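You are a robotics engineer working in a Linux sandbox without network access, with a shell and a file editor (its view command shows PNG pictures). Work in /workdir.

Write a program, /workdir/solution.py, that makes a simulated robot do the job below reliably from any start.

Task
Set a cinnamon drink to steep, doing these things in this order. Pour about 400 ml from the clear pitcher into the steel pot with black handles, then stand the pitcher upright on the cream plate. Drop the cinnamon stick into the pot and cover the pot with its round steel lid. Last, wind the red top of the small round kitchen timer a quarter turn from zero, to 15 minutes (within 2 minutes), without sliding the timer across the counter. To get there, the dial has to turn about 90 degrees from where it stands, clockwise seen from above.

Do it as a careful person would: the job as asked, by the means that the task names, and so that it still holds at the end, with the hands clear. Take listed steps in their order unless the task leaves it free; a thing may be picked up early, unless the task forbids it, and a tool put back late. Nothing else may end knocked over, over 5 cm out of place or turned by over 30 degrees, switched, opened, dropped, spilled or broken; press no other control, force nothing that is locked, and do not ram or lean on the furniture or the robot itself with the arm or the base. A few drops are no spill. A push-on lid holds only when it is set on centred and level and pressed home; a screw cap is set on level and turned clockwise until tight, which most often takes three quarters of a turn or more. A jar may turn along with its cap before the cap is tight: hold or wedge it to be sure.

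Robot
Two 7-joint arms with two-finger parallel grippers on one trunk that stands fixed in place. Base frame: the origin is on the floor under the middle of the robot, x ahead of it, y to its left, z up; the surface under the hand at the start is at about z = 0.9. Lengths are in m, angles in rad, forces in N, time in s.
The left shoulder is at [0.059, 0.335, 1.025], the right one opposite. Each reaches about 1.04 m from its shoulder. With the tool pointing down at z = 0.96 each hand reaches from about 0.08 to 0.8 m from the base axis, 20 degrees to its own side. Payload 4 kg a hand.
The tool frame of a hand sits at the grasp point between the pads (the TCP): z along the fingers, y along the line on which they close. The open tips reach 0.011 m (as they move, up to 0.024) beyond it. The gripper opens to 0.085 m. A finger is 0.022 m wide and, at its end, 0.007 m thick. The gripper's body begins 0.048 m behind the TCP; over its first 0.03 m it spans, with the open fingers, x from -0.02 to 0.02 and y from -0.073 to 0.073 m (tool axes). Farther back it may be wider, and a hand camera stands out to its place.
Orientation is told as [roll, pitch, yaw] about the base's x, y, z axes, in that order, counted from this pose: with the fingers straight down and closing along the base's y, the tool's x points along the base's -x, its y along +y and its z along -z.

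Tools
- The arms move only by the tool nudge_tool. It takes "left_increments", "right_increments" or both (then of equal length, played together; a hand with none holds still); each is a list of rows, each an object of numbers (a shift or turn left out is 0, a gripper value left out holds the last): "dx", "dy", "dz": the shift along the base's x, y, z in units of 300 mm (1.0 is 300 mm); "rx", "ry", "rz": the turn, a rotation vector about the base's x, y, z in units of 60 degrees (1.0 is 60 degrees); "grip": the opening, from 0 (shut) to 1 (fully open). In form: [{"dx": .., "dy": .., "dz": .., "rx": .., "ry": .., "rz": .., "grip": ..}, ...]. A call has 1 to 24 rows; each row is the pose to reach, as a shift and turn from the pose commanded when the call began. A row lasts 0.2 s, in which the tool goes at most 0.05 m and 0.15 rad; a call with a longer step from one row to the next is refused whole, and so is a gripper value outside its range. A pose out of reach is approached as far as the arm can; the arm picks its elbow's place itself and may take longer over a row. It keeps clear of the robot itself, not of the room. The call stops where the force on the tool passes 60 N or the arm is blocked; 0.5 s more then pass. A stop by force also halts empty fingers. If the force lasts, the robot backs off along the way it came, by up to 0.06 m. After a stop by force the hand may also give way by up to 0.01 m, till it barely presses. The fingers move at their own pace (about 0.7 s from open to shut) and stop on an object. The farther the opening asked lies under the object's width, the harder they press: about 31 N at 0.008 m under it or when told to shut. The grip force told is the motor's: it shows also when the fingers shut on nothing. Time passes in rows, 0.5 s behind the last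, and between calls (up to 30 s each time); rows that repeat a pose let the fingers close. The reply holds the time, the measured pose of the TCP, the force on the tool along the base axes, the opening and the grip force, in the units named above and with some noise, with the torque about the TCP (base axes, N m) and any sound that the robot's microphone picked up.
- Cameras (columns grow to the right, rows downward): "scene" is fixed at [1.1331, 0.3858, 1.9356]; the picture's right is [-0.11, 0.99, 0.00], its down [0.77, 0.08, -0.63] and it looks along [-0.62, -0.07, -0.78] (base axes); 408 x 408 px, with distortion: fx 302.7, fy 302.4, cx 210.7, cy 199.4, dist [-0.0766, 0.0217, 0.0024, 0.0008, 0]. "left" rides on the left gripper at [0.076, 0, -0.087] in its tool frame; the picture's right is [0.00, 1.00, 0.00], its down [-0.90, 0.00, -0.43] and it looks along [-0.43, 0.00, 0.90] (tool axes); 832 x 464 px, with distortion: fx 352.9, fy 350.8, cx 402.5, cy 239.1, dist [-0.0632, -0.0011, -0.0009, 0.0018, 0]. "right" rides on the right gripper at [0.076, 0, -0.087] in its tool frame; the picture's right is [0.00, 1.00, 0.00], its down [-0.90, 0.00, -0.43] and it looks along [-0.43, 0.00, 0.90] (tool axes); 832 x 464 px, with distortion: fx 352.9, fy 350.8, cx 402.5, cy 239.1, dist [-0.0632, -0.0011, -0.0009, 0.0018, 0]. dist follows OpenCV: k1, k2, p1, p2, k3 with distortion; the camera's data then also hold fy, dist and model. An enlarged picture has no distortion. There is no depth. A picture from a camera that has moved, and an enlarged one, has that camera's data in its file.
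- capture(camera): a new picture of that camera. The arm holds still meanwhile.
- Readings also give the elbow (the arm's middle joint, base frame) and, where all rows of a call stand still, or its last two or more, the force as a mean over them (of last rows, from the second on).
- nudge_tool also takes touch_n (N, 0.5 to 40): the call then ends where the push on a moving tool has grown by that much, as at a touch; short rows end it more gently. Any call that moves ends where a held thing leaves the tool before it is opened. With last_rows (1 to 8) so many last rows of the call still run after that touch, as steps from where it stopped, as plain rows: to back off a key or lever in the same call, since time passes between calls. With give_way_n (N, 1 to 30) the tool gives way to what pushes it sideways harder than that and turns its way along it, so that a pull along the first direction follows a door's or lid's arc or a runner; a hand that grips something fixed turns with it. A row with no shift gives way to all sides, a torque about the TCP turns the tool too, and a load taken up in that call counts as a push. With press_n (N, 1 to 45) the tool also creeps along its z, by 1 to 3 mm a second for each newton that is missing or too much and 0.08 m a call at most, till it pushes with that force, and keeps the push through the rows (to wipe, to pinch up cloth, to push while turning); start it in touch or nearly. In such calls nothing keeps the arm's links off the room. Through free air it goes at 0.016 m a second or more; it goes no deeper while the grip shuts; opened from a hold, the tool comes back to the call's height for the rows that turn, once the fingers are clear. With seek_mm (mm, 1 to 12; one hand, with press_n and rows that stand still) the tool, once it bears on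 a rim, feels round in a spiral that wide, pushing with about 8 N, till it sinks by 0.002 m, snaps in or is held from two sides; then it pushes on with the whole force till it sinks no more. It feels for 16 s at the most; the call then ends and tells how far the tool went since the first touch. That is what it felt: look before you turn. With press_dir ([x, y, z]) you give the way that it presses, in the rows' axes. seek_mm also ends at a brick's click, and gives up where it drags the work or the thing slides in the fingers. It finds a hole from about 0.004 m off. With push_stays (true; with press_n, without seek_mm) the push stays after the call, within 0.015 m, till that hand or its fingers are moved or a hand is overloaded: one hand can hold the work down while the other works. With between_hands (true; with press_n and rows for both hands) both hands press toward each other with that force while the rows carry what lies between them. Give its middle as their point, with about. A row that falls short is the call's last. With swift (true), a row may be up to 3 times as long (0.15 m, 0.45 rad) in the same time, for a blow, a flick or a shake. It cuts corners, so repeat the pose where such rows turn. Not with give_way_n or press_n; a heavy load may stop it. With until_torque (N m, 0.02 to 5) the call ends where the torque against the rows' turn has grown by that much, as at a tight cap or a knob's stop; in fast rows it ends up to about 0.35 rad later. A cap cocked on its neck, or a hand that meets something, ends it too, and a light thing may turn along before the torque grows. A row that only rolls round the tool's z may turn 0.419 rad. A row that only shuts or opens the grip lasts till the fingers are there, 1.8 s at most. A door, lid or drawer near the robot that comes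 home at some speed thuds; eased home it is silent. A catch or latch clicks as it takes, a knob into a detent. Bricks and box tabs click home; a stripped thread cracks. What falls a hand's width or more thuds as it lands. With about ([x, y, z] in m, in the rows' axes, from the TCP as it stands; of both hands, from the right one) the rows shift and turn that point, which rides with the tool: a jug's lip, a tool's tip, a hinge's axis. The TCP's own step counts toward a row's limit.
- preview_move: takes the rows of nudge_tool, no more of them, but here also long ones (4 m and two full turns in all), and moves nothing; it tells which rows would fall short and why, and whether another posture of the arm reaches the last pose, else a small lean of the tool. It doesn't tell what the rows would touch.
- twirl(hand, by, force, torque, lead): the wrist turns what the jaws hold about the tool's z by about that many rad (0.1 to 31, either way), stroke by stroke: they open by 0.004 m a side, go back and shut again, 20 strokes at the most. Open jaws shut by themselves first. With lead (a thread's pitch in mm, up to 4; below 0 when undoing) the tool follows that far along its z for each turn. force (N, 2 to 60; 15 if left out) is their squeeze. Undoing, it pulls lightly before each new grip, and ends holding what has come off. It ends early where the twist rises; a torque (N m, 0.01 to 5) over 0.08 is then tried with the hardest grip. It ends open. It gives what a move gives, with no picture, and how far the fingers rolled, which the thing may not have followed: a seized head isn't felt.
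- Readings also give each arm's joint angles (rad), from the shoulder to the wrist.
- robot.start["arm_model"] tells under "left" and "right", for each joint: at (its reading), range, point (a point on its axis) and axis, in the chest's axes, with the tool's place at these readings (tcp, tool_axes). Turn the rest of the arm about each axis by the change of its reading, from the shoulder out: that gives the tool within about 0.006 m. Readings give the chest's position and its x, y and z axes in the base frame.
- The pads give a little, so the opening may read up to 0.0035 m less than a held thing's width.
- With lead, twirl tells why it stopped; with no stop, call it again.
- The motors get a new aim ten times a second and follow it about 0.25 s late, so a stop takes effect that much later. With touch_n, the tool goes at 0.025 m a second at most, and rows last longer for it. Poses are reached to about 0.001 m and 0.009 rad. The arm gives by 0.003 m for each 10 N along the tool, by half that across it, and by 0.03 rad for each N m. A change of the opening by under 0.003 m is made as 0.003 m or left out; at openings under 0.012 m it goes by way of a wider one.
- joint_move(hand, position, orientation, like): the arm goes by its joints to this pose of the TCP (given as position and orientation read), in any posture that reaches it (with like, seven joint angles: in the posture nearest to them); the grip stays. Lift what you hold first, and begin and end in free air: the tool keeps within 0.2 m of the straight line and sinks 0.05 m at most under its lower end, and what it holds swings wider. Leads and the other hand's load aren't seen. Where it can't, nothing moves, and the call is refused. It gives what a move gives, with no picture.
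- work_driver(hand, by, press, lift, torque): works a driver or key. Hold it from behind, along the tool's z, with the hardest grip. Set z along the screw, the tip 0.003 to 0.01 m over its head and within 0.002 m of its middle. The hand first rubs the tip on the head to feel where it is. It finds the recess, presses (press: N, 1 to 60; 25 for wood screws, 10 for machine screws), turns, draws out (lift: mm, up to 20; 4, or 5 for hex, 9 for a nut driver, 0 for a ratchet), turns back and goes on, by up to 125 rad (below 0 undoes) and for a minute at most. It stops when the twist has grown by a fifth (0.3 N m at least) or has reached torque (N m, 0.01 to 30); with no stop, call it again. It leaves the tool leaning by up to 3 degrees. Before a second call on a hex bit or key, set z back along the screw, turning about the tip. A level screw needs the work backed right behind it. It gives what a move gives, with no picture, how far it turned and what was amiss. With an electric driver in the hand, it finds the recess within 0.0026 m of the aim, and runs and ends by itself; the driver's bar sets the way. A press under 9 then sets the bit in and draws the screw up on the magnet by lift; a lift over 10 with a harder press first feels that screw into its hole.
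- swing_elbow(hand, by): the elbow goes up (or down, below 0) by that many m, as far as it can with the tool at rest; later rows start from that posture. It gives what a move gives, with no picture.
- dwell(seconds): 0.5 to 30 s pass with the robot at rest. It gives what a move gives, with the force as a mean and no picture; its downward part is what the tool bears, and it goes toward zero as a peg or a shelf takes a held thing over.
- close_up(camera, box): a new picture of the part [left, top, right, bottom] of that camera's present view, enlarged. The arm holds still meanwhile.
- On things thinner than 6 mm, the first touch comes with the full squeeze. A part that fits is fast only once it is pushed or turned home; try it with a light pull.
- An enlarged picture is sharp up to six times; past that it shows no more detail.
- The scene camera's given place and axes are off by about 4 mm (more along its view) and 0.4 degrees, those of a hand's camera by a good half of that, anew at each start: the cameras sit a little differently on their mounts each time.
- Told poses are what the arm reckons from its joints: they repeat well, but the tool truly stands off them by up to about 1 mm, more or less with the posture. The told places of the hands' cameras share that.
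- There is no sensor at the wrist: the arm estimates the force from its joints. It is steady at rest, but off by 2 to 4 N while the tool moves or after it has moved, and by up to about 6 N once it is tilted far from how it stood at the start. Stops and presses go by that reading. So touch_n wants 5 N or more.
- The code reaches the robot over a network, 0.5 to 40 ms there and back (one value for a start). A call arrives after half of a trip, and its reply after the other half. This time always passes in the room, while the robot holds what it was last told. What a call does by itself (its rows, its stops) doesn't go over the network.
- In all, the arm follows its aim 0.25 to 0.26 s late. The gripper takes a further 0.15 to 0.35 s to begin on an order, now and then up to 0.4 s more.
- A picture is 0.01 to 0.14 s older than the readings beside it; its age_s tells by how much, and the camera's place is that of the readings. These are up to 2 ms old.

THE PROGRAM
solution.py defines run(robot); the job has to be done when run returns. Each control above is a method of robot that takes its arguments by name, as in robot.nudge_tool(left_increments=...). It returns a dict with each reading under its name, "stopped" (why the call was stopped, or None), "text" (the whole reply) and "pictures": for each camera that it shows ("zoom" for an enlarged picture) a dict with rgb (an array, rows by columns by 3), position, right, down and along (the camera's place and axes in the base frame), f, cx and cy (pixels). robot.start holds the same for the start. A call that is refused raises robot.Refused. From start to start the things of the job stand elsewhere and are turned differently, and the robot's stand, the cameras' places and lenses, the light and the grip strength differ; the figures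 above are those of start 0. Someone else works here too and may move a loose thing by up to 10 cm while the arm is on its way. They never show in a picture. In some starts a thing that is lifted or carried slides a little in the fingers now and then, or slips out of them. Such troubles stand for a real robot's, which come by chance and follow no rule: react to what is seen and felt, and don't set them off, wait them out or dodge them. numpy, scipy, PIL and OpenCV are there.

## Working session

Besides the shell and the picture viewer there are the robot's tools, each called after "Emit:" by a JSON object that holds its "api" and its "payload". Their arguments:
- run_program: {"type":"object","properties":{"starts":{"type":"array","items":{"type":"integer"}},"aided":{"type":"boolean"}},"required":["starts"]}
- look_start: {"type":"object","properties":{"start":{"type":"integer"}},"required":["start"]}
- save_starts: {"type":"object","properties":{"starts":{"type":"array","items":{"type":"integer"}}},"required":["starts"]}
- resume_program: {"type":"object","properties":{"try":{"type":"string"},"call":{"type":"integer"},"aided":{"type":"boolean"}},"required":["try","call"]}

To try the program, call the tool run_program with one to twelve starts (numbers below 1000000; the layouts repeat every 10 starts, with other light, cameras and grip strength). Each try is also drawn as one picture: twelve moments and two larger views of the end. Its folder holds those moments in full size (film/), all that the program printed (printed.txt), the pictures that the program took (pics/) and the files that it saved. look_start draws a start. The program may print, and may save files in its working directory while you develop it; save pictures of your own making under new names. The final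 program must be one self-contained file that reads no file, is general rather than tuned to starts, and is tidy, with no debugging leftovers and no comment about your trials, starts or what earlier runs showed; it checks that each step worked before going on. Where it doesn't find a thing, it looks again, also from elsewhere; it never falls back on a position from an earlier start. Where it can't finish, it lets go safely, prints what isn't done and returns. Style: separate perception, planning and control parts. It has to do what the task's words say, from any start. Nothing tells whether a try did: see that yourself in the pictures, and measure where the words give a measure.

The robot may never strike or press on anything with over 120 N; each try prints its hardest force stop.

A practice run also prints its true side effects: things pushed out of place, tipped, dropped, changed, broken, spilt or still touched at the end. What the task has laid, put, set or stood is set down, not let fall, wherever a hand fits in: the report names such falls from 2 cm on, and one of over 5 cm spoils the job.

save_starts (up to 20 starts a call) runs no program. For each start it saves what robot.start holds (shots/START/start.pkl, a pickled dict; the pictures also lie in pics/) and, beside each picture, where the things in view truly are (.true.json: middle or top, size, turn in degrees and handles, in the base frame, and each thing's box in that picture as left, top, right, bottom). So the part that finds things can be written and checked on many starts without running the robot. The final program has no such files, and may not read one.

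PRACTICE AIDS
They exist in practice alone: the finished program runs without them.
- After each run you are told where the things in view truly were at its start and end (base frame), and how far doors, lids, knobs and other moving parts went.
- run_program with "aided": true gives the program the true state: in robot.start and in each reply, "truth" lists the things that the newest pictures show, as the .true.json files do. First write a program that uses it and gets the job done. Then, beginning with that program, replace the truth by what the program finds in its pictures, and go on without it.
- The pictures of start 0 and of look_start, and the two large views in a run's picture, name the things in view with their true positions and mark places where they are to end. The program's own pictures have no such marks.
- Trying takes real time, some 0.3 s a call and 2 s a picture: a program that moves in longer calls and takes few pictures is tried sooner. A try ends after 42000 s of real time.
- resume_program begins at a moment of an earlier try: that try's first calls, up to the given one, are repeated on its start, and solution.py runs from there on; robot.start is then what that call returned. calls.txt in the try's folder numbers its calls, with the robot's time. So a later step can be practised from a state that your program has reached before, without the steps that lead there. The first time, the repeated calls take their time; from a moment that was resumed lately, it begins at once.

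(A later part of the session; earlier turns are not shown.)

```bash
cd /workdir; for d in runs/020_*; do echo $d; grep -E "RES|Trace|Error|^the |touched True|press_and|look_around" $d/log.txt | cut -c1-150 | sed 's/^ *[0-9.]*- *[0-9.]* //; s/op 0.02.*//' ; done
```

```text
runs/020_start10
look_around  
feel  touched True z-end 0.0177 F [ 1.3 -0.3  1. ] 
RES 0.005 False hand [6.5 3.9 1.8] off 6.7 (2, [1.002, 1.051]) potmoved 0.0
the left arm fell short of its pose
look_around  
look_around  
the lid is nowhere to be seen
feel  touched True z-end 0.0132 F [ 0.5 -1.   0.2] 
press_and_circle  [0.5638 0.7335 1.0464] lid [0.5651 0.7344 0.9987] F [ 1.1 -0.2  3.1] 
RES 0.005 True hand [4.4 0.3 0.2] off 0.0 (0, [1.003, 1.042]) potmoved 3.6
feel  touched True z-end 0.0185 F [ 2.3 -1.1  1.3] 
press_and_circle  [0.565  0.7245 1.0524] lid [0.5662 0.7259 1.0047] F [2.2 1.  3.5] 
RES 0.007 True hand [8.3 2.9 1.1] off 1.4 (1, [1.002, 1.048]) potmoved 6.7
feel  touched True z-end 0.0147 F [0.6 0.4 1.3] 
press_and_circle  [0.5567 0.7209 1.0509] lid [0.558  0.7221 1.0032] F [0.1 1.7 5.5] 
RES 0.01 True hand [22.3 16.9 22. ] off 11.2 (3, [0.999, 1.054]) potmoved 1.0
look_around  
look_around  
feel  touched True z-end 0.0133 F [0.9 0.3 0.6] 
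RES 0.003 False hand [6.4 3.6 0.8] off 5.8 (2, [1.002, 1.05]) potmoved 0.0
feel  touched True z-end 0.0107 F [0.  0.7 1. ] 
RES 0.0 False hand [3.3 0.5 0.1] off 1.4 (0, [1.003, 1.042]) potmoved 1.4
runs/020_start2
look_around  
feel  touched True z-end 0.0170 F [ 1.9 -1.5  1.1] 
RES 0.005 False hand [5.  2.8 1.7] off 4.0 (2, [1.002, 1.049]) potmoved 0.0
feel  touched True z-end 0.0150 F [-0.9  0.2 -0.8] 
press_and_circle  [0.4762 0.6484 1.0485] lid [0.4736 0.6507 1.001 ] F [0.8 0.3 3.9] 
RES 0.005 True hand [5.6 2.7 1.6] off 1.4 (1, [1.002, 1.048]) potmoved 5.0
feel  touched True z-end 0.0160 F [-0.8 -0.1 -0.6] 
press_and_circle  [0.4822 0.6528 1.0491] lid [0.4804 0.6548 1.0016] F [ 1.7 -2.4  5. ] 
RES 0.007 True hand [7.3 3.2 1.7] off 3.2 (2, [1.002, 1.049]) potmoved 5.0
feel  touched True z-end 0.0149 F [-1.5 -0.4 -0.2] 
press_and_circle  [0.4909 0.6485 1.0503] lid [0.4884 0.6503 1.0028] F [0.4 1.6 4.6] 
RES 0.01 True hand [10.9  4.   3.4] off 14.0 (3, [0.999, 1.054]) potmoved 3.2
feel  touched True z-end 0.0132 F [ 0.1 -0.2  2.1] 
RES 0.003 False hand [5.9 3.7 1.9] off 5.1 (2, [1.003, 1.049]) potmoved 1.0
feel  touched True z-end 0.0103 F [-1.3 -0.3  1. ] 
RES 0.0 False hand [1.2 0.  0.2] off 0.0 (0, [1.003, 1.042]) potmoved 0.0
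runs/020_start8
look_around  
feel  touched True z-end 0.0183 F [-2.7 -2.8  1.7] 
RES 0.005 False hand [6.7 4.  1.8] off 5.0 (2, [1.002, 1.051]) potmoved 0.0
feel  touched True z-end 0.0191 F [-2.4 -0.2  2. ] 
press_and_circle  [0.5994 0.7807 1.0513] lid [0.6006 0.7818 1.0036] F [-1.2  1.   4.4] 
RES 0.005 True hand [5.7 4.  2.4] off 8.6 (2, [1.002, 1.05]) potmoved 5.1
feel  touched True z-end 0.0309 F [-4.5  0.  -0.3] 
press_and_circle  [0.6014 0.7689 1.0583] lid [0.6028 0.7696 1.0106] F [-0.8  1.2  1.3] 
RES 0.007 True hand [ 3.7 -0.   0.1] off 1.4 (0, [1.003, 1.042]) potmoved 2.2
feel  touched True z-end 0.0206 F [-2.8 -3.   3.7] 
press_and_circle  [0.6076 0.7743 1.057 ] lid [0.6087 0.7754 1.0093] F [-3.3 -0.4  2.8] 
RES 0.01 True hand [9.7 4.4 3.2] off 12.2 (3, [1.0, 1.053]) potmoved 3.6
feel  touched True z-end 0.0153 F [-4.  -1.3  1.3] 
RES 0.003 False hand [13.2  8.2 11. ] off 7.8 (2, [1.002, 1.051]) potmoved 0.0
feel  touched True z-end 0.0103 F [-2.4  0.5  1.2] 
RES 0.0 False hand [0.9 0.1 0.1] off 1.4 (0, [1.003, 1.042]) potmoved 0.0
runs/020_start9
look_around  
feel  touched True z-end 0.0171 F [-0.6  1.3 -0.2] 
RES 0.005 False hand [3.7 1.9 2. ] off 2.8 (2, [1.002, 1.049]) potmoved 0.0
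the left arm stopped: stopped in row 6 (left hand): the held thing left the tool; the commanded pose is now the measured one
feel  touched True z-end 0.0147 F [-0.5  0.9 -0.9] 
press_and_circle  [0.5248 0.845  1.0496] lid [0.5262 0.8462 1.0019] F [ 0.5 -0.3  2.7] 
RES 0.005 True hand [6.  1.6 1. ] off 3.0 (1, [1.002, 1.048]) potmoved 3.6
RES 0.007 True hand [1.7 2.4 3.3] off 3.0 (1, [1.002, 1.048]) potmoved 3.6
RES 0.01 True hand [1.5 3.  3.3] off 3.0 (1, [1.002, 1.048]) potmoved 3.6
RES 0.003 False hand [1.5 2.9 3.3] off 3.0 (1, [1.002, 1.048]) potmoved 3.6
RES 0.0 False hand [1.5 2.9 3.3] off 3.0 (1, [1.002, 1.048]) potmoved 3.6
```

```bash
cd /workdir; ls; wc -l src/*.py; cat mk.sh; cat src/50_job.py
```

```text
__pycache__
dev
mk.sh
pics
runs
shots
solution.py
src
start0
  155 src/10_common.py
  553 src/20_perception.py
  298 src/30_planning.py
  286 src/35_routes.py
  184 src/40_control.py
  401 src/50_job.py
 1877 total
#!/bin/bash
# mk.sh [dev file] [extra line]: builds solution.py
cd /workdir
if [ -z "$1" ]; then cat src/*.py > solution.py; else (cat src/*.py dev/hook.py; echo "$2"; cat dev/$1.py) > solution.py; fi
python3 -m py_compile solution.py
# ======================================================================================
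# The job
# ======================================================================================

TRIES = 4
MOVED = 0.01
AMOUNT, LEAST_AMOUNT = 400, 355
QUARTER_TURN, DIAL_TOLERANCE = 92.5 * DEG, 7 * DEG


class Worker:
    """Both arms and the cameras, with what they know of the room: finds things and moves them about."""

    def __init__(self, robot):
        self.arms = {side: Arm(robot, side) for side in ("left", "right")}
        self.left, self.right = self.arms.values()
        self.eyes = Eyes(robot, self.arms)
        self.room = Room(wall_y=0.84)
        self.level = None
        self.lost = set()

    def other(self, arm):
        return self.right if arm is self.left else self.left

    # --- Getting about ---

    def plan(self, arm, *adders):
        """The best route with the legs of these planning functions, or None."""
        search = Search(arm.chain, arm.q, arm.aim, self.room, self.other(arm).balls())
        if arm.load:
            search.hold(arm.load, arm.grip)
        for add in adders:
            add(search)
        return search.best()

    def go(self, arm, add, pace=None):
        """Plan a route and follow it to its end; tells whether there was one."""
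        route = self.plan(arm, add)
        if route:
            arm.run(route["keys"][1:], pace)
        return bool(route)

    def travel(self, arm, pose):
        return self.go(arm, lambda search: search.travel(pose))

    def rest(self, arm):
        """Bring an empty hand to its place of rest, by way of a lookout if need be."""
        pose = rest_pose(arm.chain, arm.side)
        for place in (*LOOKOUTS[arm.side], None):
            if self.travel(arm, pose) or place is None:
                return
            self.travel(arm, lookout(arm.chain, *place))

    def recover(self):
        """After a trouble: note what has left the hands, and get them into free air."""
        for arm in self.arms.values():
            if arm.load and not arm.holds(arm.load):
                self.room.things[arm.load] = landing(self.room, arm.load, arm.load_pose)
                self.lost.add(arm.load)
                arm.load = None
            if not arm.load and arm.squeeze > 1.5:
                arm.set_opening(arm.opening + 0.025)
            if arm.aim[2, 3] < 1.18:
                self.go(arm, add_back_off, GENTLE)

    # --- Looking ---

    def look_around(self, lookouts):
        """Views of the whole counter; a loaded hand only makes way for the other cameras."""
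        views = []
        for arm in self.arms.values():
            if arm.load:
                self.travel(arm, aside_pose(arm.chain, arm.aim))
            else:
                self.rest(arm)
        for arm in (self.right, self.left):
            if not arm.load:
                for place in lookouts[arm.side]:
                    if self.travel(arm, lookout(arm.chain, *place)):
                        views.append(self.eyes.take(arm.side))
                self.rest(arm)
            views.append(self.eyes.take(arm.side))
        return views + [self.eyes.take("scene")]

    def side_views(self, arm, centre, radius, hide_load=True):
        return [self.eyes.enlarge(name, centre, radius, hide_load) for name in (self.other(arm).side, "scene")]

    def confirm(self, arm, name):
        """Look at a thing and note where it is now; tells whether a route made for it still holds."""
        old = self.room.things[name]
        look = drink_look(self.level) if name == "pitcher" else LOOKS[name]
        views = [self.eyes.take(arm.side)]
        new = None if arm.load or name == "pitcher" else track(views, look, old)
        if new is None:
            views += self.side_views(arm, np.array([old.x, old.y, old.z + 0.06]), 0.23)
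            new = track(views, look, old)
        holds = new is not None and np.linalg.norm(new.xy - old.xy) < MOVED
        for lookouts in (LOOKOUTS, MORE_LOOKOUTS):
            if new is None:
                views = self.look_around(lookouts)
                new = track(views, look, old) or find(views, look, SEARCH_AREA)
        if new is None:
            raise Trouble(f"the {name} is nowhere to be seen")
        if name == "stick":
            new.yaw = old.yaw + wrap(2 * (new.yaw - old.yaw)) / 2
            holds = holds and abs(new.yaw - old.yaw) < 12 * DEG
        elif name in HANDLES and (name in self.lost or not holds):
            new.yaw = handle_yaw(views, name, new)
        if not (holds and arm.load):
            self.room.things[name] = new
        self.lost.discard(name)
        return holds

    # --- Handling ---

    def close_on(self, arm, name, route):
        """Follow a route to a thing and close the hand on it; tells whether it was still there."""
        arm.run(route["keys"][1:route["over"]], opening=WIDE[name])
        if not self.confirm(arm, name):
            return False
        if abs(arm.opening - WIDE[name]) > 0.005:
            arm.set_opening(WIDE[name])
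        goal = self.room.things[name].pose @ route["grip"]
        arm.feel(goal @ shift(z=-0.65 * HOVER[name]), goal, force=10, step=0.005)
        if np.linalg.norm(arm.aim[:3, 3] - goal[:3, 3]) > 0.008:
            raise Trouble(f"the hand met something on its way to the {name}")
        arm.close(name)
        return True

    def take_up(self, arm, name, onward):
        """Lift a thing by a grip with which the legs of `onward` can follow; tells whether there is one."""
        if name in self.lost:
            self.confirm(arm, name)
        for _ in range(TRIES):
            routes = (self.plan(arm, partial(add_pick, name=name, leans=leans), onward) for leans in LEANS[name])
            route = next(filter(None, routes), None)
            if route is None:
                return False
            if self.close_on(arm, name, route):
                arm.load, arm.grip = name, inverse(self.room.things[name].pose) @ arm.aim
                arm.move(shift(z=LIFT) @ arm.aim)
                return True
        raise Trouble(f"the {name} does not stay where it is")

    def fetch(self, name, onward):
        """Get a thing into the left hand; what is out of its reach, the right hand first lays nearer."""
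        for arm in self.arms.values():
            if arm.load:
                self.set_aside(arm)
        self.rest(self.right)
        if self.take_up(self.left, name, onward):
            return
        self.rest(self.left)
        if not self.take_up(self.right, name, add_put):
            raise Trouble(f"there is no way to take the {name}")
        self.set_aside(self.right)
        self.rest(self.right)
        if not self.take_up(self.left, name, onward):
            raise Trouble(f"there is no way to carry the {name} where it belongs")

    def bring(self, name, add, target):
        """Carry a thing along the legs of `add` to just before its target; gives the route."""
        for _ in range(TRIES):
            route = self.left.load == name and self.plan(self.left, add)
            if not route:
                self.fetch(name, add)
                continue
            self.left.run(route["keys"][1:route["there"]])
            if self.confirm(self.left, target):
                return route
        raise Trouble(f"there is no way to bring the {name} to the {target}")

    def set_down(self, arm, route, rub=False):
        """Lower the load from over its spot till it bears, let go and draw back."""
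        name, put = arm.load, route["put"]
        if not arm.feel(shift(z=0.008) @ put, shift(z=-0.014) @ put, force=7, step=0.002):
            raise Trouble(f"nothing bore the {name}")
        if rub:
            arm.press_and_circle(0.004, 6)
        self.room.things[name] = Thing(*route["spot"], route["put_yaw"])
        arm.let_go()
        arm.move(withdrawn(arm.chain, put, name, route["ease"]), pace=STEADY)

    def set_aside(self, arm):
        route = self.plan(arm, add_put)
        if route is None:
            raise Trouble(f"there is no place to set the {arm.load} down")
        arm.run(route["keys"][1:route["there"]])
        self.set_down(arm, route)


class Job(Worker):
    """The steps. Each goes on from wherever a trouble has left it, and ends with a check."""

    def __init__(self, robot):
        super().__init__(robot)
        self.full_volume = None
        self.lag = 0.0
        self.wound = 0.0

    def survey(self):
        views, self.eyes.first = self.eyes.first, []
        if views:
            for arm in (self.right, self.left):
                arm.move(shift(z=max(1.22 - arm.aim[2, 3], 0)) @ arm.aim, pace=BRISK)
            self.right.take_posture(lookout(self.right.chain, 0.42, 10, 1.28, 0, 25))
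            self.left.take_posture(rest_pose(self.left.chain, "left"))
        else:
            views = self.look_around(MORE_LOOKOUTS)
        self.room, self.level = read_room(views + self.look_around(LOOKOUTS), list(self.eyes.cameras.values()))
        self.full_volume = volume_under(self.level)

    # --- The drink ---

    def pour(self):
        for _ in range(TRIES):
            volume = volume_under(self.level)
            if self.full_volume - volume > LEAST_AMOUNT:
                return
            self.pour_down_to(volume, max(self.full_volume - AMOUNT, 0))
        raise Trouble("too little has come out of the pitcher")

    def pour_down_to(self, volume, rest):
        """One pour that is to leave so many millilitres, and a look at what it did leave."""
        arm = self.left
        tilts = pour_tilts(volume, volume - rest) - SAG + self.lag
        route = self.bring("pitcher", partial(add_pour, tilts=tilts), "pot")
        poses = pour_poses(self.room.things["pot"], route, tilts)
        arm.move(poses[-1], pace=STEADY)
        if not self.confirm(arm, "pot"):
            return
        self.level = level_of(rest)
        try:
            arm.nudge(poses)
        except Trouble:
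            if not arm.holds("pitcher"):
                raise
            arm.move(poses[-1], pace=STEADY)
        arm.move(route["gate"], pace=STEADY)
        route = self.plan(arm, partial(add_put, onto="plate")) or self.plan(arm, add_put)
        if route:
            arm.run(route["keys"][1:route["there"]])
            self.gauge(arm, np.linspace(self.level - 0.012, level_of(volume), 4))
            self.lag += tilt_that_keeps(rest) - tilt_that_keeps(volume_under(self.level))

    def gauge(self, arm, levels):
        """See from the side how the pitcher hangs in the hand, and the level of its drink."""
        for _ in range(3):
            views = self.side_views(arm, (arm.load_pose @ shift(z=0.08))[:3, 3], 0.15, hide_load=False)
            found = fit_held_pitcher(views, arm.pose, arm.grip, levels)
            if found:
                arm.grip, self.level = found
                return
            arm.dwell(1)

    def stand_pitcher(self):
        if self.left.load or not self.stands_on("pitcher", "plate", 0.035):
            self.set_down(self.left, self.bring("pitcher", partial(add_put, onto="plate"), "plate"))
            if not self.stands_on("pitcher", "plate", 0.035):
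                raise Trouble("the pitcher does not stand on the plate")

    def stands_on(self, name, onto, slack):
        """Whether a thing that was last near another is seen there, within some slack."""
        def off():
            return np.linalg.norm(self.room.things[name].xy - self.room.things[onto].xy)

        if off() < 0.1:
            self.confirm(self.left, name)
        return off() < slack

    # --- The stick and the lid ---

    def drop_stick(self):
        arm = self.left
        if arm.load or not self.stick_is_in():
            route = self.bring("stick", add_drop, "pot")
            over = arm.aim
            if arm.feel(route["drop"], force=10, step=0.005):
                raise Trouble("the stick met something on its way into the pot")
            self.room.things["stick"] = landing(self.room, "stick", arm.load_pose)
            self.lost.add("stick")
            arm.let_go()
            arm.move(over, pace=STEADY)
            if not self.stick_is_in():
                raise Trouble("the stick is not to be seen in the pot")
        del self.room.things["stick"]

    def stick_is_in(self):
        """Whether a stick that left the hand over the pot is seen in it."""
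        if np.linalg.norm(self.room.things["stick"].xy - self.room.things["pot"].xy) > POT_RADIUS + 0.03:
            return False
        self.confirm(self.left, "pot")
        pot = self.room.things["pot"]
        if stick_in_pot([self.eyes.take("left")], pot):
            return True
        self.rest(self.left)
        return stick_in_pot([self.eyes.take("left"), self.eyes.enlarge("scene", pot.pose[:3, 3], 0.15)], pot)

    def cover_pot(self):
        self.room.wall_y = max(self.room.wall_y, self.room.things["pot"].y + LID_RADIUS + 0.015)
        if self.left.load or not self.lid_is_home():
            self.set_down(self.left, self.bring("lid", partial(add_put, onto="pot"), "pot"), rub=True)
            if not self.lid_is_home():
                raise Trouble("the lid does not sit on the pot")

    def lid_is_home(self):
        return self.stands_on("lid", "pot", 0.006)

    # --- The timer ---

    def wind_timer(self):
        for _ in range(TRIES):
            if abs(QUARTER_TURN - self.wound) < DIAL_TOLERANCE:
                return
            self.turn_dial(QUARTER_TURN - self.wound)
        raise Trouble("the dial does not stand at 15 minutes")

    def turn_dial(self, angle):
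        """Turn the dial clockwise, pressing the timer on the counter so that its base stays put."""
        wind = partial(add_wind, angle=angle)
        arm = self.right
        if not self.plan(arm, wind):
            self.rest(self.left)
            arm = self.right if self.plan(arm, wind) else self.left
            self.rest(self.other(arm))
        _, before = self.see_scale(arm)
        route = self.plan(arm, wind)
        if route is None:
            raise Trouble("there is no way to the timer")
        if not self.close_on(arm, "timer", route):
            return
        gripped = arm.pose
        try:
            arm.press_and_turn(angle, min(0.72 * arm.squeeze, 23))
        finally:
            self.wound -= turn_between(gripped, arm.pose)[2]
        arm.set_opening(WIDE["timer"])
        arm.move(shift(z=HOVER["timer"]) @ arm.aim, pace=STEADY)
        view, pointer = self.see_scale(arm)
        timer = self.room.things["timer"]
        if None not in (before, pointer) and np.linalg.norm(timer.xy - gripped[:2, 3]) < 2 * MOVED:
            self.wound += wrap(pointer - before)
        if pointer is not None:
            self.wound = read_dial(view, timer, pointer, self.wound) or self.wound

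    def see_scale(self, arm):
        """Look at the timer from one side after another till its pointer shows; gives that view
        and the pointer's bearing, or None for both."""
        bearings = all_round(12)
        while len(bearings):
            costs = np.abs(wrap(bearings - self.room.things["timer"].yaw))
            route = self.plan(arm, partial(add_dial_look, bearings=bearings, costs=costs))
            if route is None:
                break
            arm.run(route["keys"][1:], opening=FULL_OPENING)
            if not self.confirm(arm, "timer"):
                bearings = bearings[1:] if len(bearings) < 12 else all_round(11)
                continue
            timer = self.room.things["timer"]
            view = self.eyes.enlarge(arm.side, (timer.pose @ shift(z=0.035))[:3, 3], 0.045)
            pointer = find_pointer(view, timer)
            if pointer is not None:
                timer.yaw = pointer
                return view, pointer
            bearings = bearings[np.abs(wrap(bearings - route["bearing"])) > 50 * DEG]
        return None, None

    # --- The whole ---

    def clear_hands(self):
        for arm in self.arms.values():
            if arm.load:
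                self.set_aside(arm)
            self.rest(arm)


def see_through(robot, job, step):
    """Try a step till it is done; tells whether it is."""
    for attempt in range(TRIES):
        try:
            if attempt:
                job.recover()
            step()
            return True
        except (Trouble, robot.Refused) as trouble:
            print(f"Trouble: {trouble}")
    return False


def run(robot):
    job = Job(robot)
    steps = [("find the things", job.survey), ("pour the drink", job.pour),
             ("stand the pitcher on the plate", job.stand_pitcher), ("drop the stick in", job.drop_stick),
             ("cover the pot", job.cover_pot), ("wind the timer", job.wind_timer)]
    while steps and see_through(robot, job, steps[0][1]):
        print(f"Done: {steps.pop(0)[0]}")
    if steps:
        see_through(robot, job, job.recover)
    see_through(robot, job, job.clear_hands)
    for words, _ in steps:
        print(f"Not done: {words}")
```

```bash
cd /workdir; cat src/10_common.py src/40_control.py
```

```text
"""Set a cinnamon drink to steep.

Pour 400 ml from the pitcher into the pot, stand the pitcher on the plate, put the
cinnamon stick into the pot, cover the pot and wind the timer to 15 minutes.

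The file has four parts: perception (pictures to places), planning (places to arm
routes), control (routes to robot calls) and the job, which ties them together.
Lengths are in m and angles in rad; a pose is a 4x4 matrix in the base frame.
"""
from dataclasses import dataclass, field
from functools import partial

import cv2
import numpy as np
from scipy.ndimage import maximum_filter1d, median_filter
from scipy.optimize import brentq, least_squares
from scipy.spatial.transform import Rotation

# ======================================================================================
# The things and the hand
# ======================================================================================

COUNTER_Z = 0.9

PITCHER_HEIGHT = 0.2
PITCHER_FLOOR = 0.004
PITCHER_FOOT_RADIUS, PITCHER_RIM_RADIUS = 0.050, 0.055
PITCHER_WALL = 0.0024
PITCHER_HANDLE_REACH = 0.085

POT_RADIUS, POT_HEIGHT = 0.1055, 0.108
PLATE_RADIUS, PLATE_HEIGHT, PLATE_FLOOR = 0.100, 0.018, 0.004
LID_RADIUS, LID_EDGE, LID_FLANGE, KNOB_RADIUS, KNOB_HEIGHT = 0.106, 0.007, 0.005, 0.014, 0.0345
STICK_LENGTH, STICK_WIDTH, STICK_HEIGHT = 0.080, 0.016, 0.010
TIMER_RADIUS, TIMER_BASE_HEIGHT, TIMER_HEIGHT = 0.031, 0.034, 0.062

FULL_OPENING = 0.085
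FINGER_REACH = 0.024
DEG = np.pi / 180


class Trouble(Exception):
    """A step did not go as it should."""


# ======================================================================================
# Geometry
# ======================================================================================

def wrap(angle):
    return (angle + np.pi) % (2 * np.pi) - np.pi


def turn(x=0.0, y=0.0, z=0.0):
    """Poses that only turn, by rotation vectors whose parts may be arrays."""
    vectors = np.stack(np.broadcast_arrays(x, y, z), -1).astype(float)
    poses = np.tile(np.eye(4), vectors.shape[:-1] + (1, 1))
    matrices = Rotation.from_rotvec(vectors.reshape(-1, 3)).as_matrix()
    poses[..., :3, :3] = matrices.reshape(vectors.shape[:-1] + (3, 3))
    return poses


def shift(x=0.0, y=0.0, z=0.0):
    """Poses that only shift, by amounts that may be arrays."""
    vectors = np.stack(np.broadcast_arrays(x, y, z), -1)
    poses = np.tile(np.eye(4), vectors.shape[:-1] + (1, 1))
    poses[..., :3, 3] = vectors
    return poses


def inverse(pose):
    return np.linalg.inv(pose)


def carry(pose, points):
    """Points (..., n, 3) given in the frame of a pose, in the frame outside it."""
    return points @ np.swapaxes(pose[..., :3, :3], -1, -2) + pose[..., None, :3, 3]


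def rotation_vector(matrices):
    vectors = Rotation.from_matrix(matrices[..., :3, :3].reshape(-1, 3, 3)).as_rotvec()
    return vectors.reshape(matrices.shape[:-2] + (3,))


def turn_between(a, b):
    """The rotation vector, in base axes, that takes pose a to pose b."""
    return rotation_vector(b[..., :3, :3] @ np.swapaxes(a[..., :3, :3], -1, -2))


def ring(radius, height, angles):
    angles = np.asarray(angles, float)
    return np.stack(np.broadcast_arrays(radius * np.cos(angles), radius * np.sin(angles), height), -1)


def all_round(count):
    return np.arange(count) * 2 * np.pi / count


def heading(vector):
    return np.arctan2(vector[..., 1], vector[..., 0])


DOWN = turn(x=np.pi)


@dataclass
class Thing:
    """Where a thing stands: the middle of its foot and the way its handle or length points."""
    x: float
    y: float
    z: float = COUNTER_Z
    yaw: float = 0.0

    @property
    def xy(self):
        return np.array([self.x, self.y])

    @property
    def pose(self):
        return shift(self.x, self.y, self.z) @ turn(z=self.yaw)


@dataclass
class Room:
    """What is known of the counter: the things on it, the wall beside it and places to stand things."""
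    things: dict = field(default_factory=dict)
    wall_y: float = np.inf
    spots: np.ndarray = None


def pitcher_radius(height):
    """The outer radius of the pitcher at a height over its foot."""
    return PITCHER_FOOT_RADIUS + (PITCHER_RIM_RADIUS - PITCHER_FOOT_RADIUS) * height / PITCHER_HEIGHT


def volume_under(level, tilt=0.0):
    """Millilitres under a surface that meets the pitcher's lower wall at the given level."""
    heights = PITCHER_FLOOR + (np.arange(200) + 0.5) / 200 * (level - PITCHER_FLOOR)
    radii = pitcher_radius(heights) - PITCHER_WALL
    edge = pitcher_radius(level) - PITCHER_WALL - (level - heights) / np.tan(max(tilt, 1e-6))
    cut = np.clip(edge / radii, -1, 1)
    areas = radii ** 2 * (np.arccos(cut) - cut * np.sqrt(1 - cut ** 2))
    return 1e6 * areas.mean() * (level - PITCHER_FLOOR)


def level_of(volume):
    """The level at which so many millilitres stand in the upright pitcher."""
    return brentq(lambda level: volume_under(level) - max(volume, 5), PITCHER_FLOOR + 1e-4, 0.3)


def tilt_that_keeps(volume):
    """The tilt at which the pitcher holds just this many millilitres."""
    return brentq(lambda tilt: volume_under(PITCHER_HEIGHT, tilt) - max(volume, 5), 1e-3, 88.5 * DEG)


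# ======================================================================================
# Control
# ======================================================================================

MOST_ROWS = 24
ROW_SHIFT_UNIT, ROW_TURN_UNIT = 0.3, 60 * DEG

# The most that the tool shifts and turns in one row.
BRISK, STEADY, GENTLE = (0.045, 0.13), (0.028, 0.09), (0.012, 0.05)
PACES = {None: BRISK, "stick": BRISK, "lid": (0.036, 0.11), "pitcher": STEADY}

# For each thing: the opening with which the hand comes to it, those to which it closes till it
# holds (the stick is brittle and takes only a light squeeze), and the range that tells of a hold.
WIDE = {"pitcher": 0.03, "stick": 0.04, "lid": 0.05, "timer": FULL_OPENING}
SHUT = {"pitcher": (0,), "stick": (STICK_WIDTH - 0.003, STICK_HEIGHT - 0.003), "lid": (0,), "timer": (0,)}
HELD = {"pitcher": (0.001, 0.013), "stick": (0.006, 0.021), "lid": (0.02, 0.034), "timer": (0.052, 0.066)}


class Arm:
    """One arm: its readings, what it carries, and its moves as calls to the robot."""

    def __init__(self, robot, side):
        self.robot, self.side = robot, side
        self.chain = Chain(robot.start, side)
        self.reply = robot.start
        self.aim = self.pose
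        self.load, self.grip = None, None

    def reading(self, name):
        return np.array(self.reply[f"{self.side}_{name}"])

    @property
    def pose(self):
        pose = shift(*self.reading("position"))
        upright = Rotation.from_euler("xyz", self.reading("orientation")).as_matrix()
        pose[:3, :3] = upright @ np.diag([-1, 1, -1])
        return pose

    @property
    def q(self):
        return self.reading("joint angles")

    @property
    def opening(self):
        return float(self.reading("opening"))

    @property
    def squeeze(self):
        return float(self.reading("grip_force"))

    @property
    def load_pose(self):
        return self.pose @ inverse(self.grip)

    def holds(self, name):
        least, most = HELD[name]
        return least < self.opening < most and self.squeeze > 1.5

    def balls(self):
        centres, radii = self.chain.body(self.q[None])
        return np.column_stack([centres[0], radii])

    def nudge(self, poses, opening=None, **options):
        """Play the poses as one call; tells whether a touch that was asked for ended it."""
        more = {} if opening is None else {"grip": float(np.clip(opening / FULL_OPENING, 0, 1))}
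        shifts = (poses[:, :3, 3] - self.aim[:3, 3]) / ROW_SHIFT_UNIT
        turns = turn_between(self.aim, poses) / ROW_TURN_UNIT
        rows = [dict(zip(("dx", "dy", "dz", "rx", "ry", "rz"), map(float, row)), **more)
                for row in np.hstack([shifts, turns])]
        self.reply = self.robot.nudge_tool(**{f"{self.side}_increments": rows}, **options)
        stopped, short = self.reply["stopped"], "out of reach" in self.reply["text"]
        astray = self.squeeze < 1.5 and np.linalg.norm(self.pose[:3, 3] - poses[-1, :3, 3]) > 0.0015
        self.aim = self.pose if stopped or short or astray or "press_n" in options else poses[-1]
        touched = bool(stopped) and "as much as was asked" in stopped
        if stopped and not touched:
            raise Trouble(f"the {self.side} arm stopped: {stopped}")
        if short and np.linalg.norm(self.pose[:3, 3] - poses[-1, :3, 3]) > 0.004:
            raise Trouble(f"the {self.side} arm fell short of its pose")
        if self.load and not self.holds(self.load):
            raise Trouble(f"the {self.load} is no longer in the hand")
        return touched

    def run(self, keys, pace=None, opening=None):
        """Go through polar key poses, easing in and out of each."""
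        pace = pace or PACES[self.load]
        pieces, here = [], self.chain.to_polar(self.aim)
        for key in keys:
            way, angle = self.chain.extent(here, key)
            count = 1.5 * max(way / pace[0], angle / pace[1])
            if way > 2e-4 or angle > 2e-3:
                cuts = int(count / MOST_ROWS) + 1
                time = np.linspace(0, 1, int(count / cuts) + 2)[1:]
                for cut in range(cuts):
                    parts = (cut + time ** 2 * (3 - 2 * time)) / cuts
                    pieces.append(self.chain.from_polar(here + parts[:, None] * (key - here)))
            here = key
        while pieces:
            poses = pieces.pop(0)
            while pieces and len(poses) + len(pieces[0]) <= MOST_ROWS:
                poses = np.concatenate([poses, pieces.pop(0)])
            self.nudge(poses, opening)

    def move(self, *poses, pace=GENTLE):
        self.run(self.chain.to_polar(np.array(poses)), pace)

    def feel(self, *poses, force, step):
        """Go through poses in short rows, unless something bears first; tells whether it did."""
        keys = self.chain.to_polar(np.array([self.aim, *poses]))
        way, angle = self.chain.extent(keys[:-1], keys[1:])
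        marks = np.r_[0, np.cumsum(np.maximum(way, 0.1 * angle) + 1e-6)]
        rows = np.linspace(0, marks[-1], min(MOST_ROWS, int(marks[-1] / step) + 1) + 1)[1:]
        polar = np.transpose([np.interp(rows, marks, values) for values in keys.T])
        return self.nudge(self.chain.from_polar(polar), touch_n=force)

    def set_opening(self, opening):
        self.nudge(self.aim[None], opening)

    def close(self, name):
        for opening in SHUT[name]:
            self.set_opening(opening)
            if self.holds(name):
                return
        raise Trouble(f"the hand did not get hold of the {name}")

    def let_go(self):
        name, self.load = self.load, None
        self.set_opening(WIDE[name])

    def press_and_turn(self, angle, force):
        """Build up a push along the fingers and keep it while the hand turns about them."""
        angles = np.r_[np.zeros(4), np.linspace(0, angle, int(abs(angle) / 0.11) + 2)[1:], angle, angle]
        self.nudge(self.aim @ turn(z=angles), press_n=force)

    def press_and_circle(self, radius, force):
        """Push down and rub round in a spiral that ends where it began."""
        radii = radius * np.interp(np.arange(20), [1, 5, 16, 19], [0, 0.7, 1, 0])
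        self.nudge(shift(*ring(radii, 0, np.arange(20) * 0.8).T) @ self.aim, press_n=force, press_dir=[0, 0, -1])

    def dwell(self, seconds):
        self.reply = self.robot.dwell(seconds=float(seconds))

    def take_posture(self, pose):
        """Go by the joints to a pose in free air, into an easy posture."""
        angles = Rotation.from_matrix(pose[:3, :3] @ np.diag([-1, 1, -1])).as_euler("xyz")
        self.reply = self.robot.joint_move(
            hand=self.side, position=pose[:3, 3].tolist(), orientation=angles.tolist(),
            like=self.chain.easy_posture(pose).tolist())
        self.aim = self.pose if self.reply["stopped"] else pose


class Eyes:
    """Takes pictures and makes views of them."""

    def __init__(self, robot, arms):
        self.robot, self.arms = robot, arms
        self.cameras = {"left": Camera((0.002, 0.005)), "right": Camera((0.002, 0.005)),
                        "scene": Camera((0.004, 0.007))}
        self.first = [self._view(name, robot.start["pictures"][name]) for name in arms]

    def take(self, name, hide_load=True):
        return self._view(name, self.robot.capture(camera=name)["pictures"][name], hide_load)

    def enlarge(self, name, centre, radius, hide_load=True):
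        """A view of a ball, enlarged if the camera has it in sight."""
        whole = self.take(name, hide_load)
        pixels, depths = whole.project(centre + ring(radius, 0, all_round(12)) @ whole.told[:3, :3].T)
        low, high = pixels.min(0).clip(0), np.minimum(pixels.max(0), whole.size - 1)
        if depths.max() < 0 or (high - low).min() < 12:
            return whole
        reply = self.robot.close_up(camera=name, box=[int(edge) for edge in (*low, *high)])
        return self._view(name, reply["pictures"]["zoom"], hide_load)

    def _view(self, name, picture, hide_load=True):
        view = View(picture, self.cameras[name])
        for side, arm in self.arms.items():
            if side == name:
                view.block_fingers(arm.pose, arm.opening)
            else:
                view.block_balls(arm.balls())
            if arm.load and hide_load:
                view.block(carry(arm.load_pose, HULLS[arm.load]))
        return view
```

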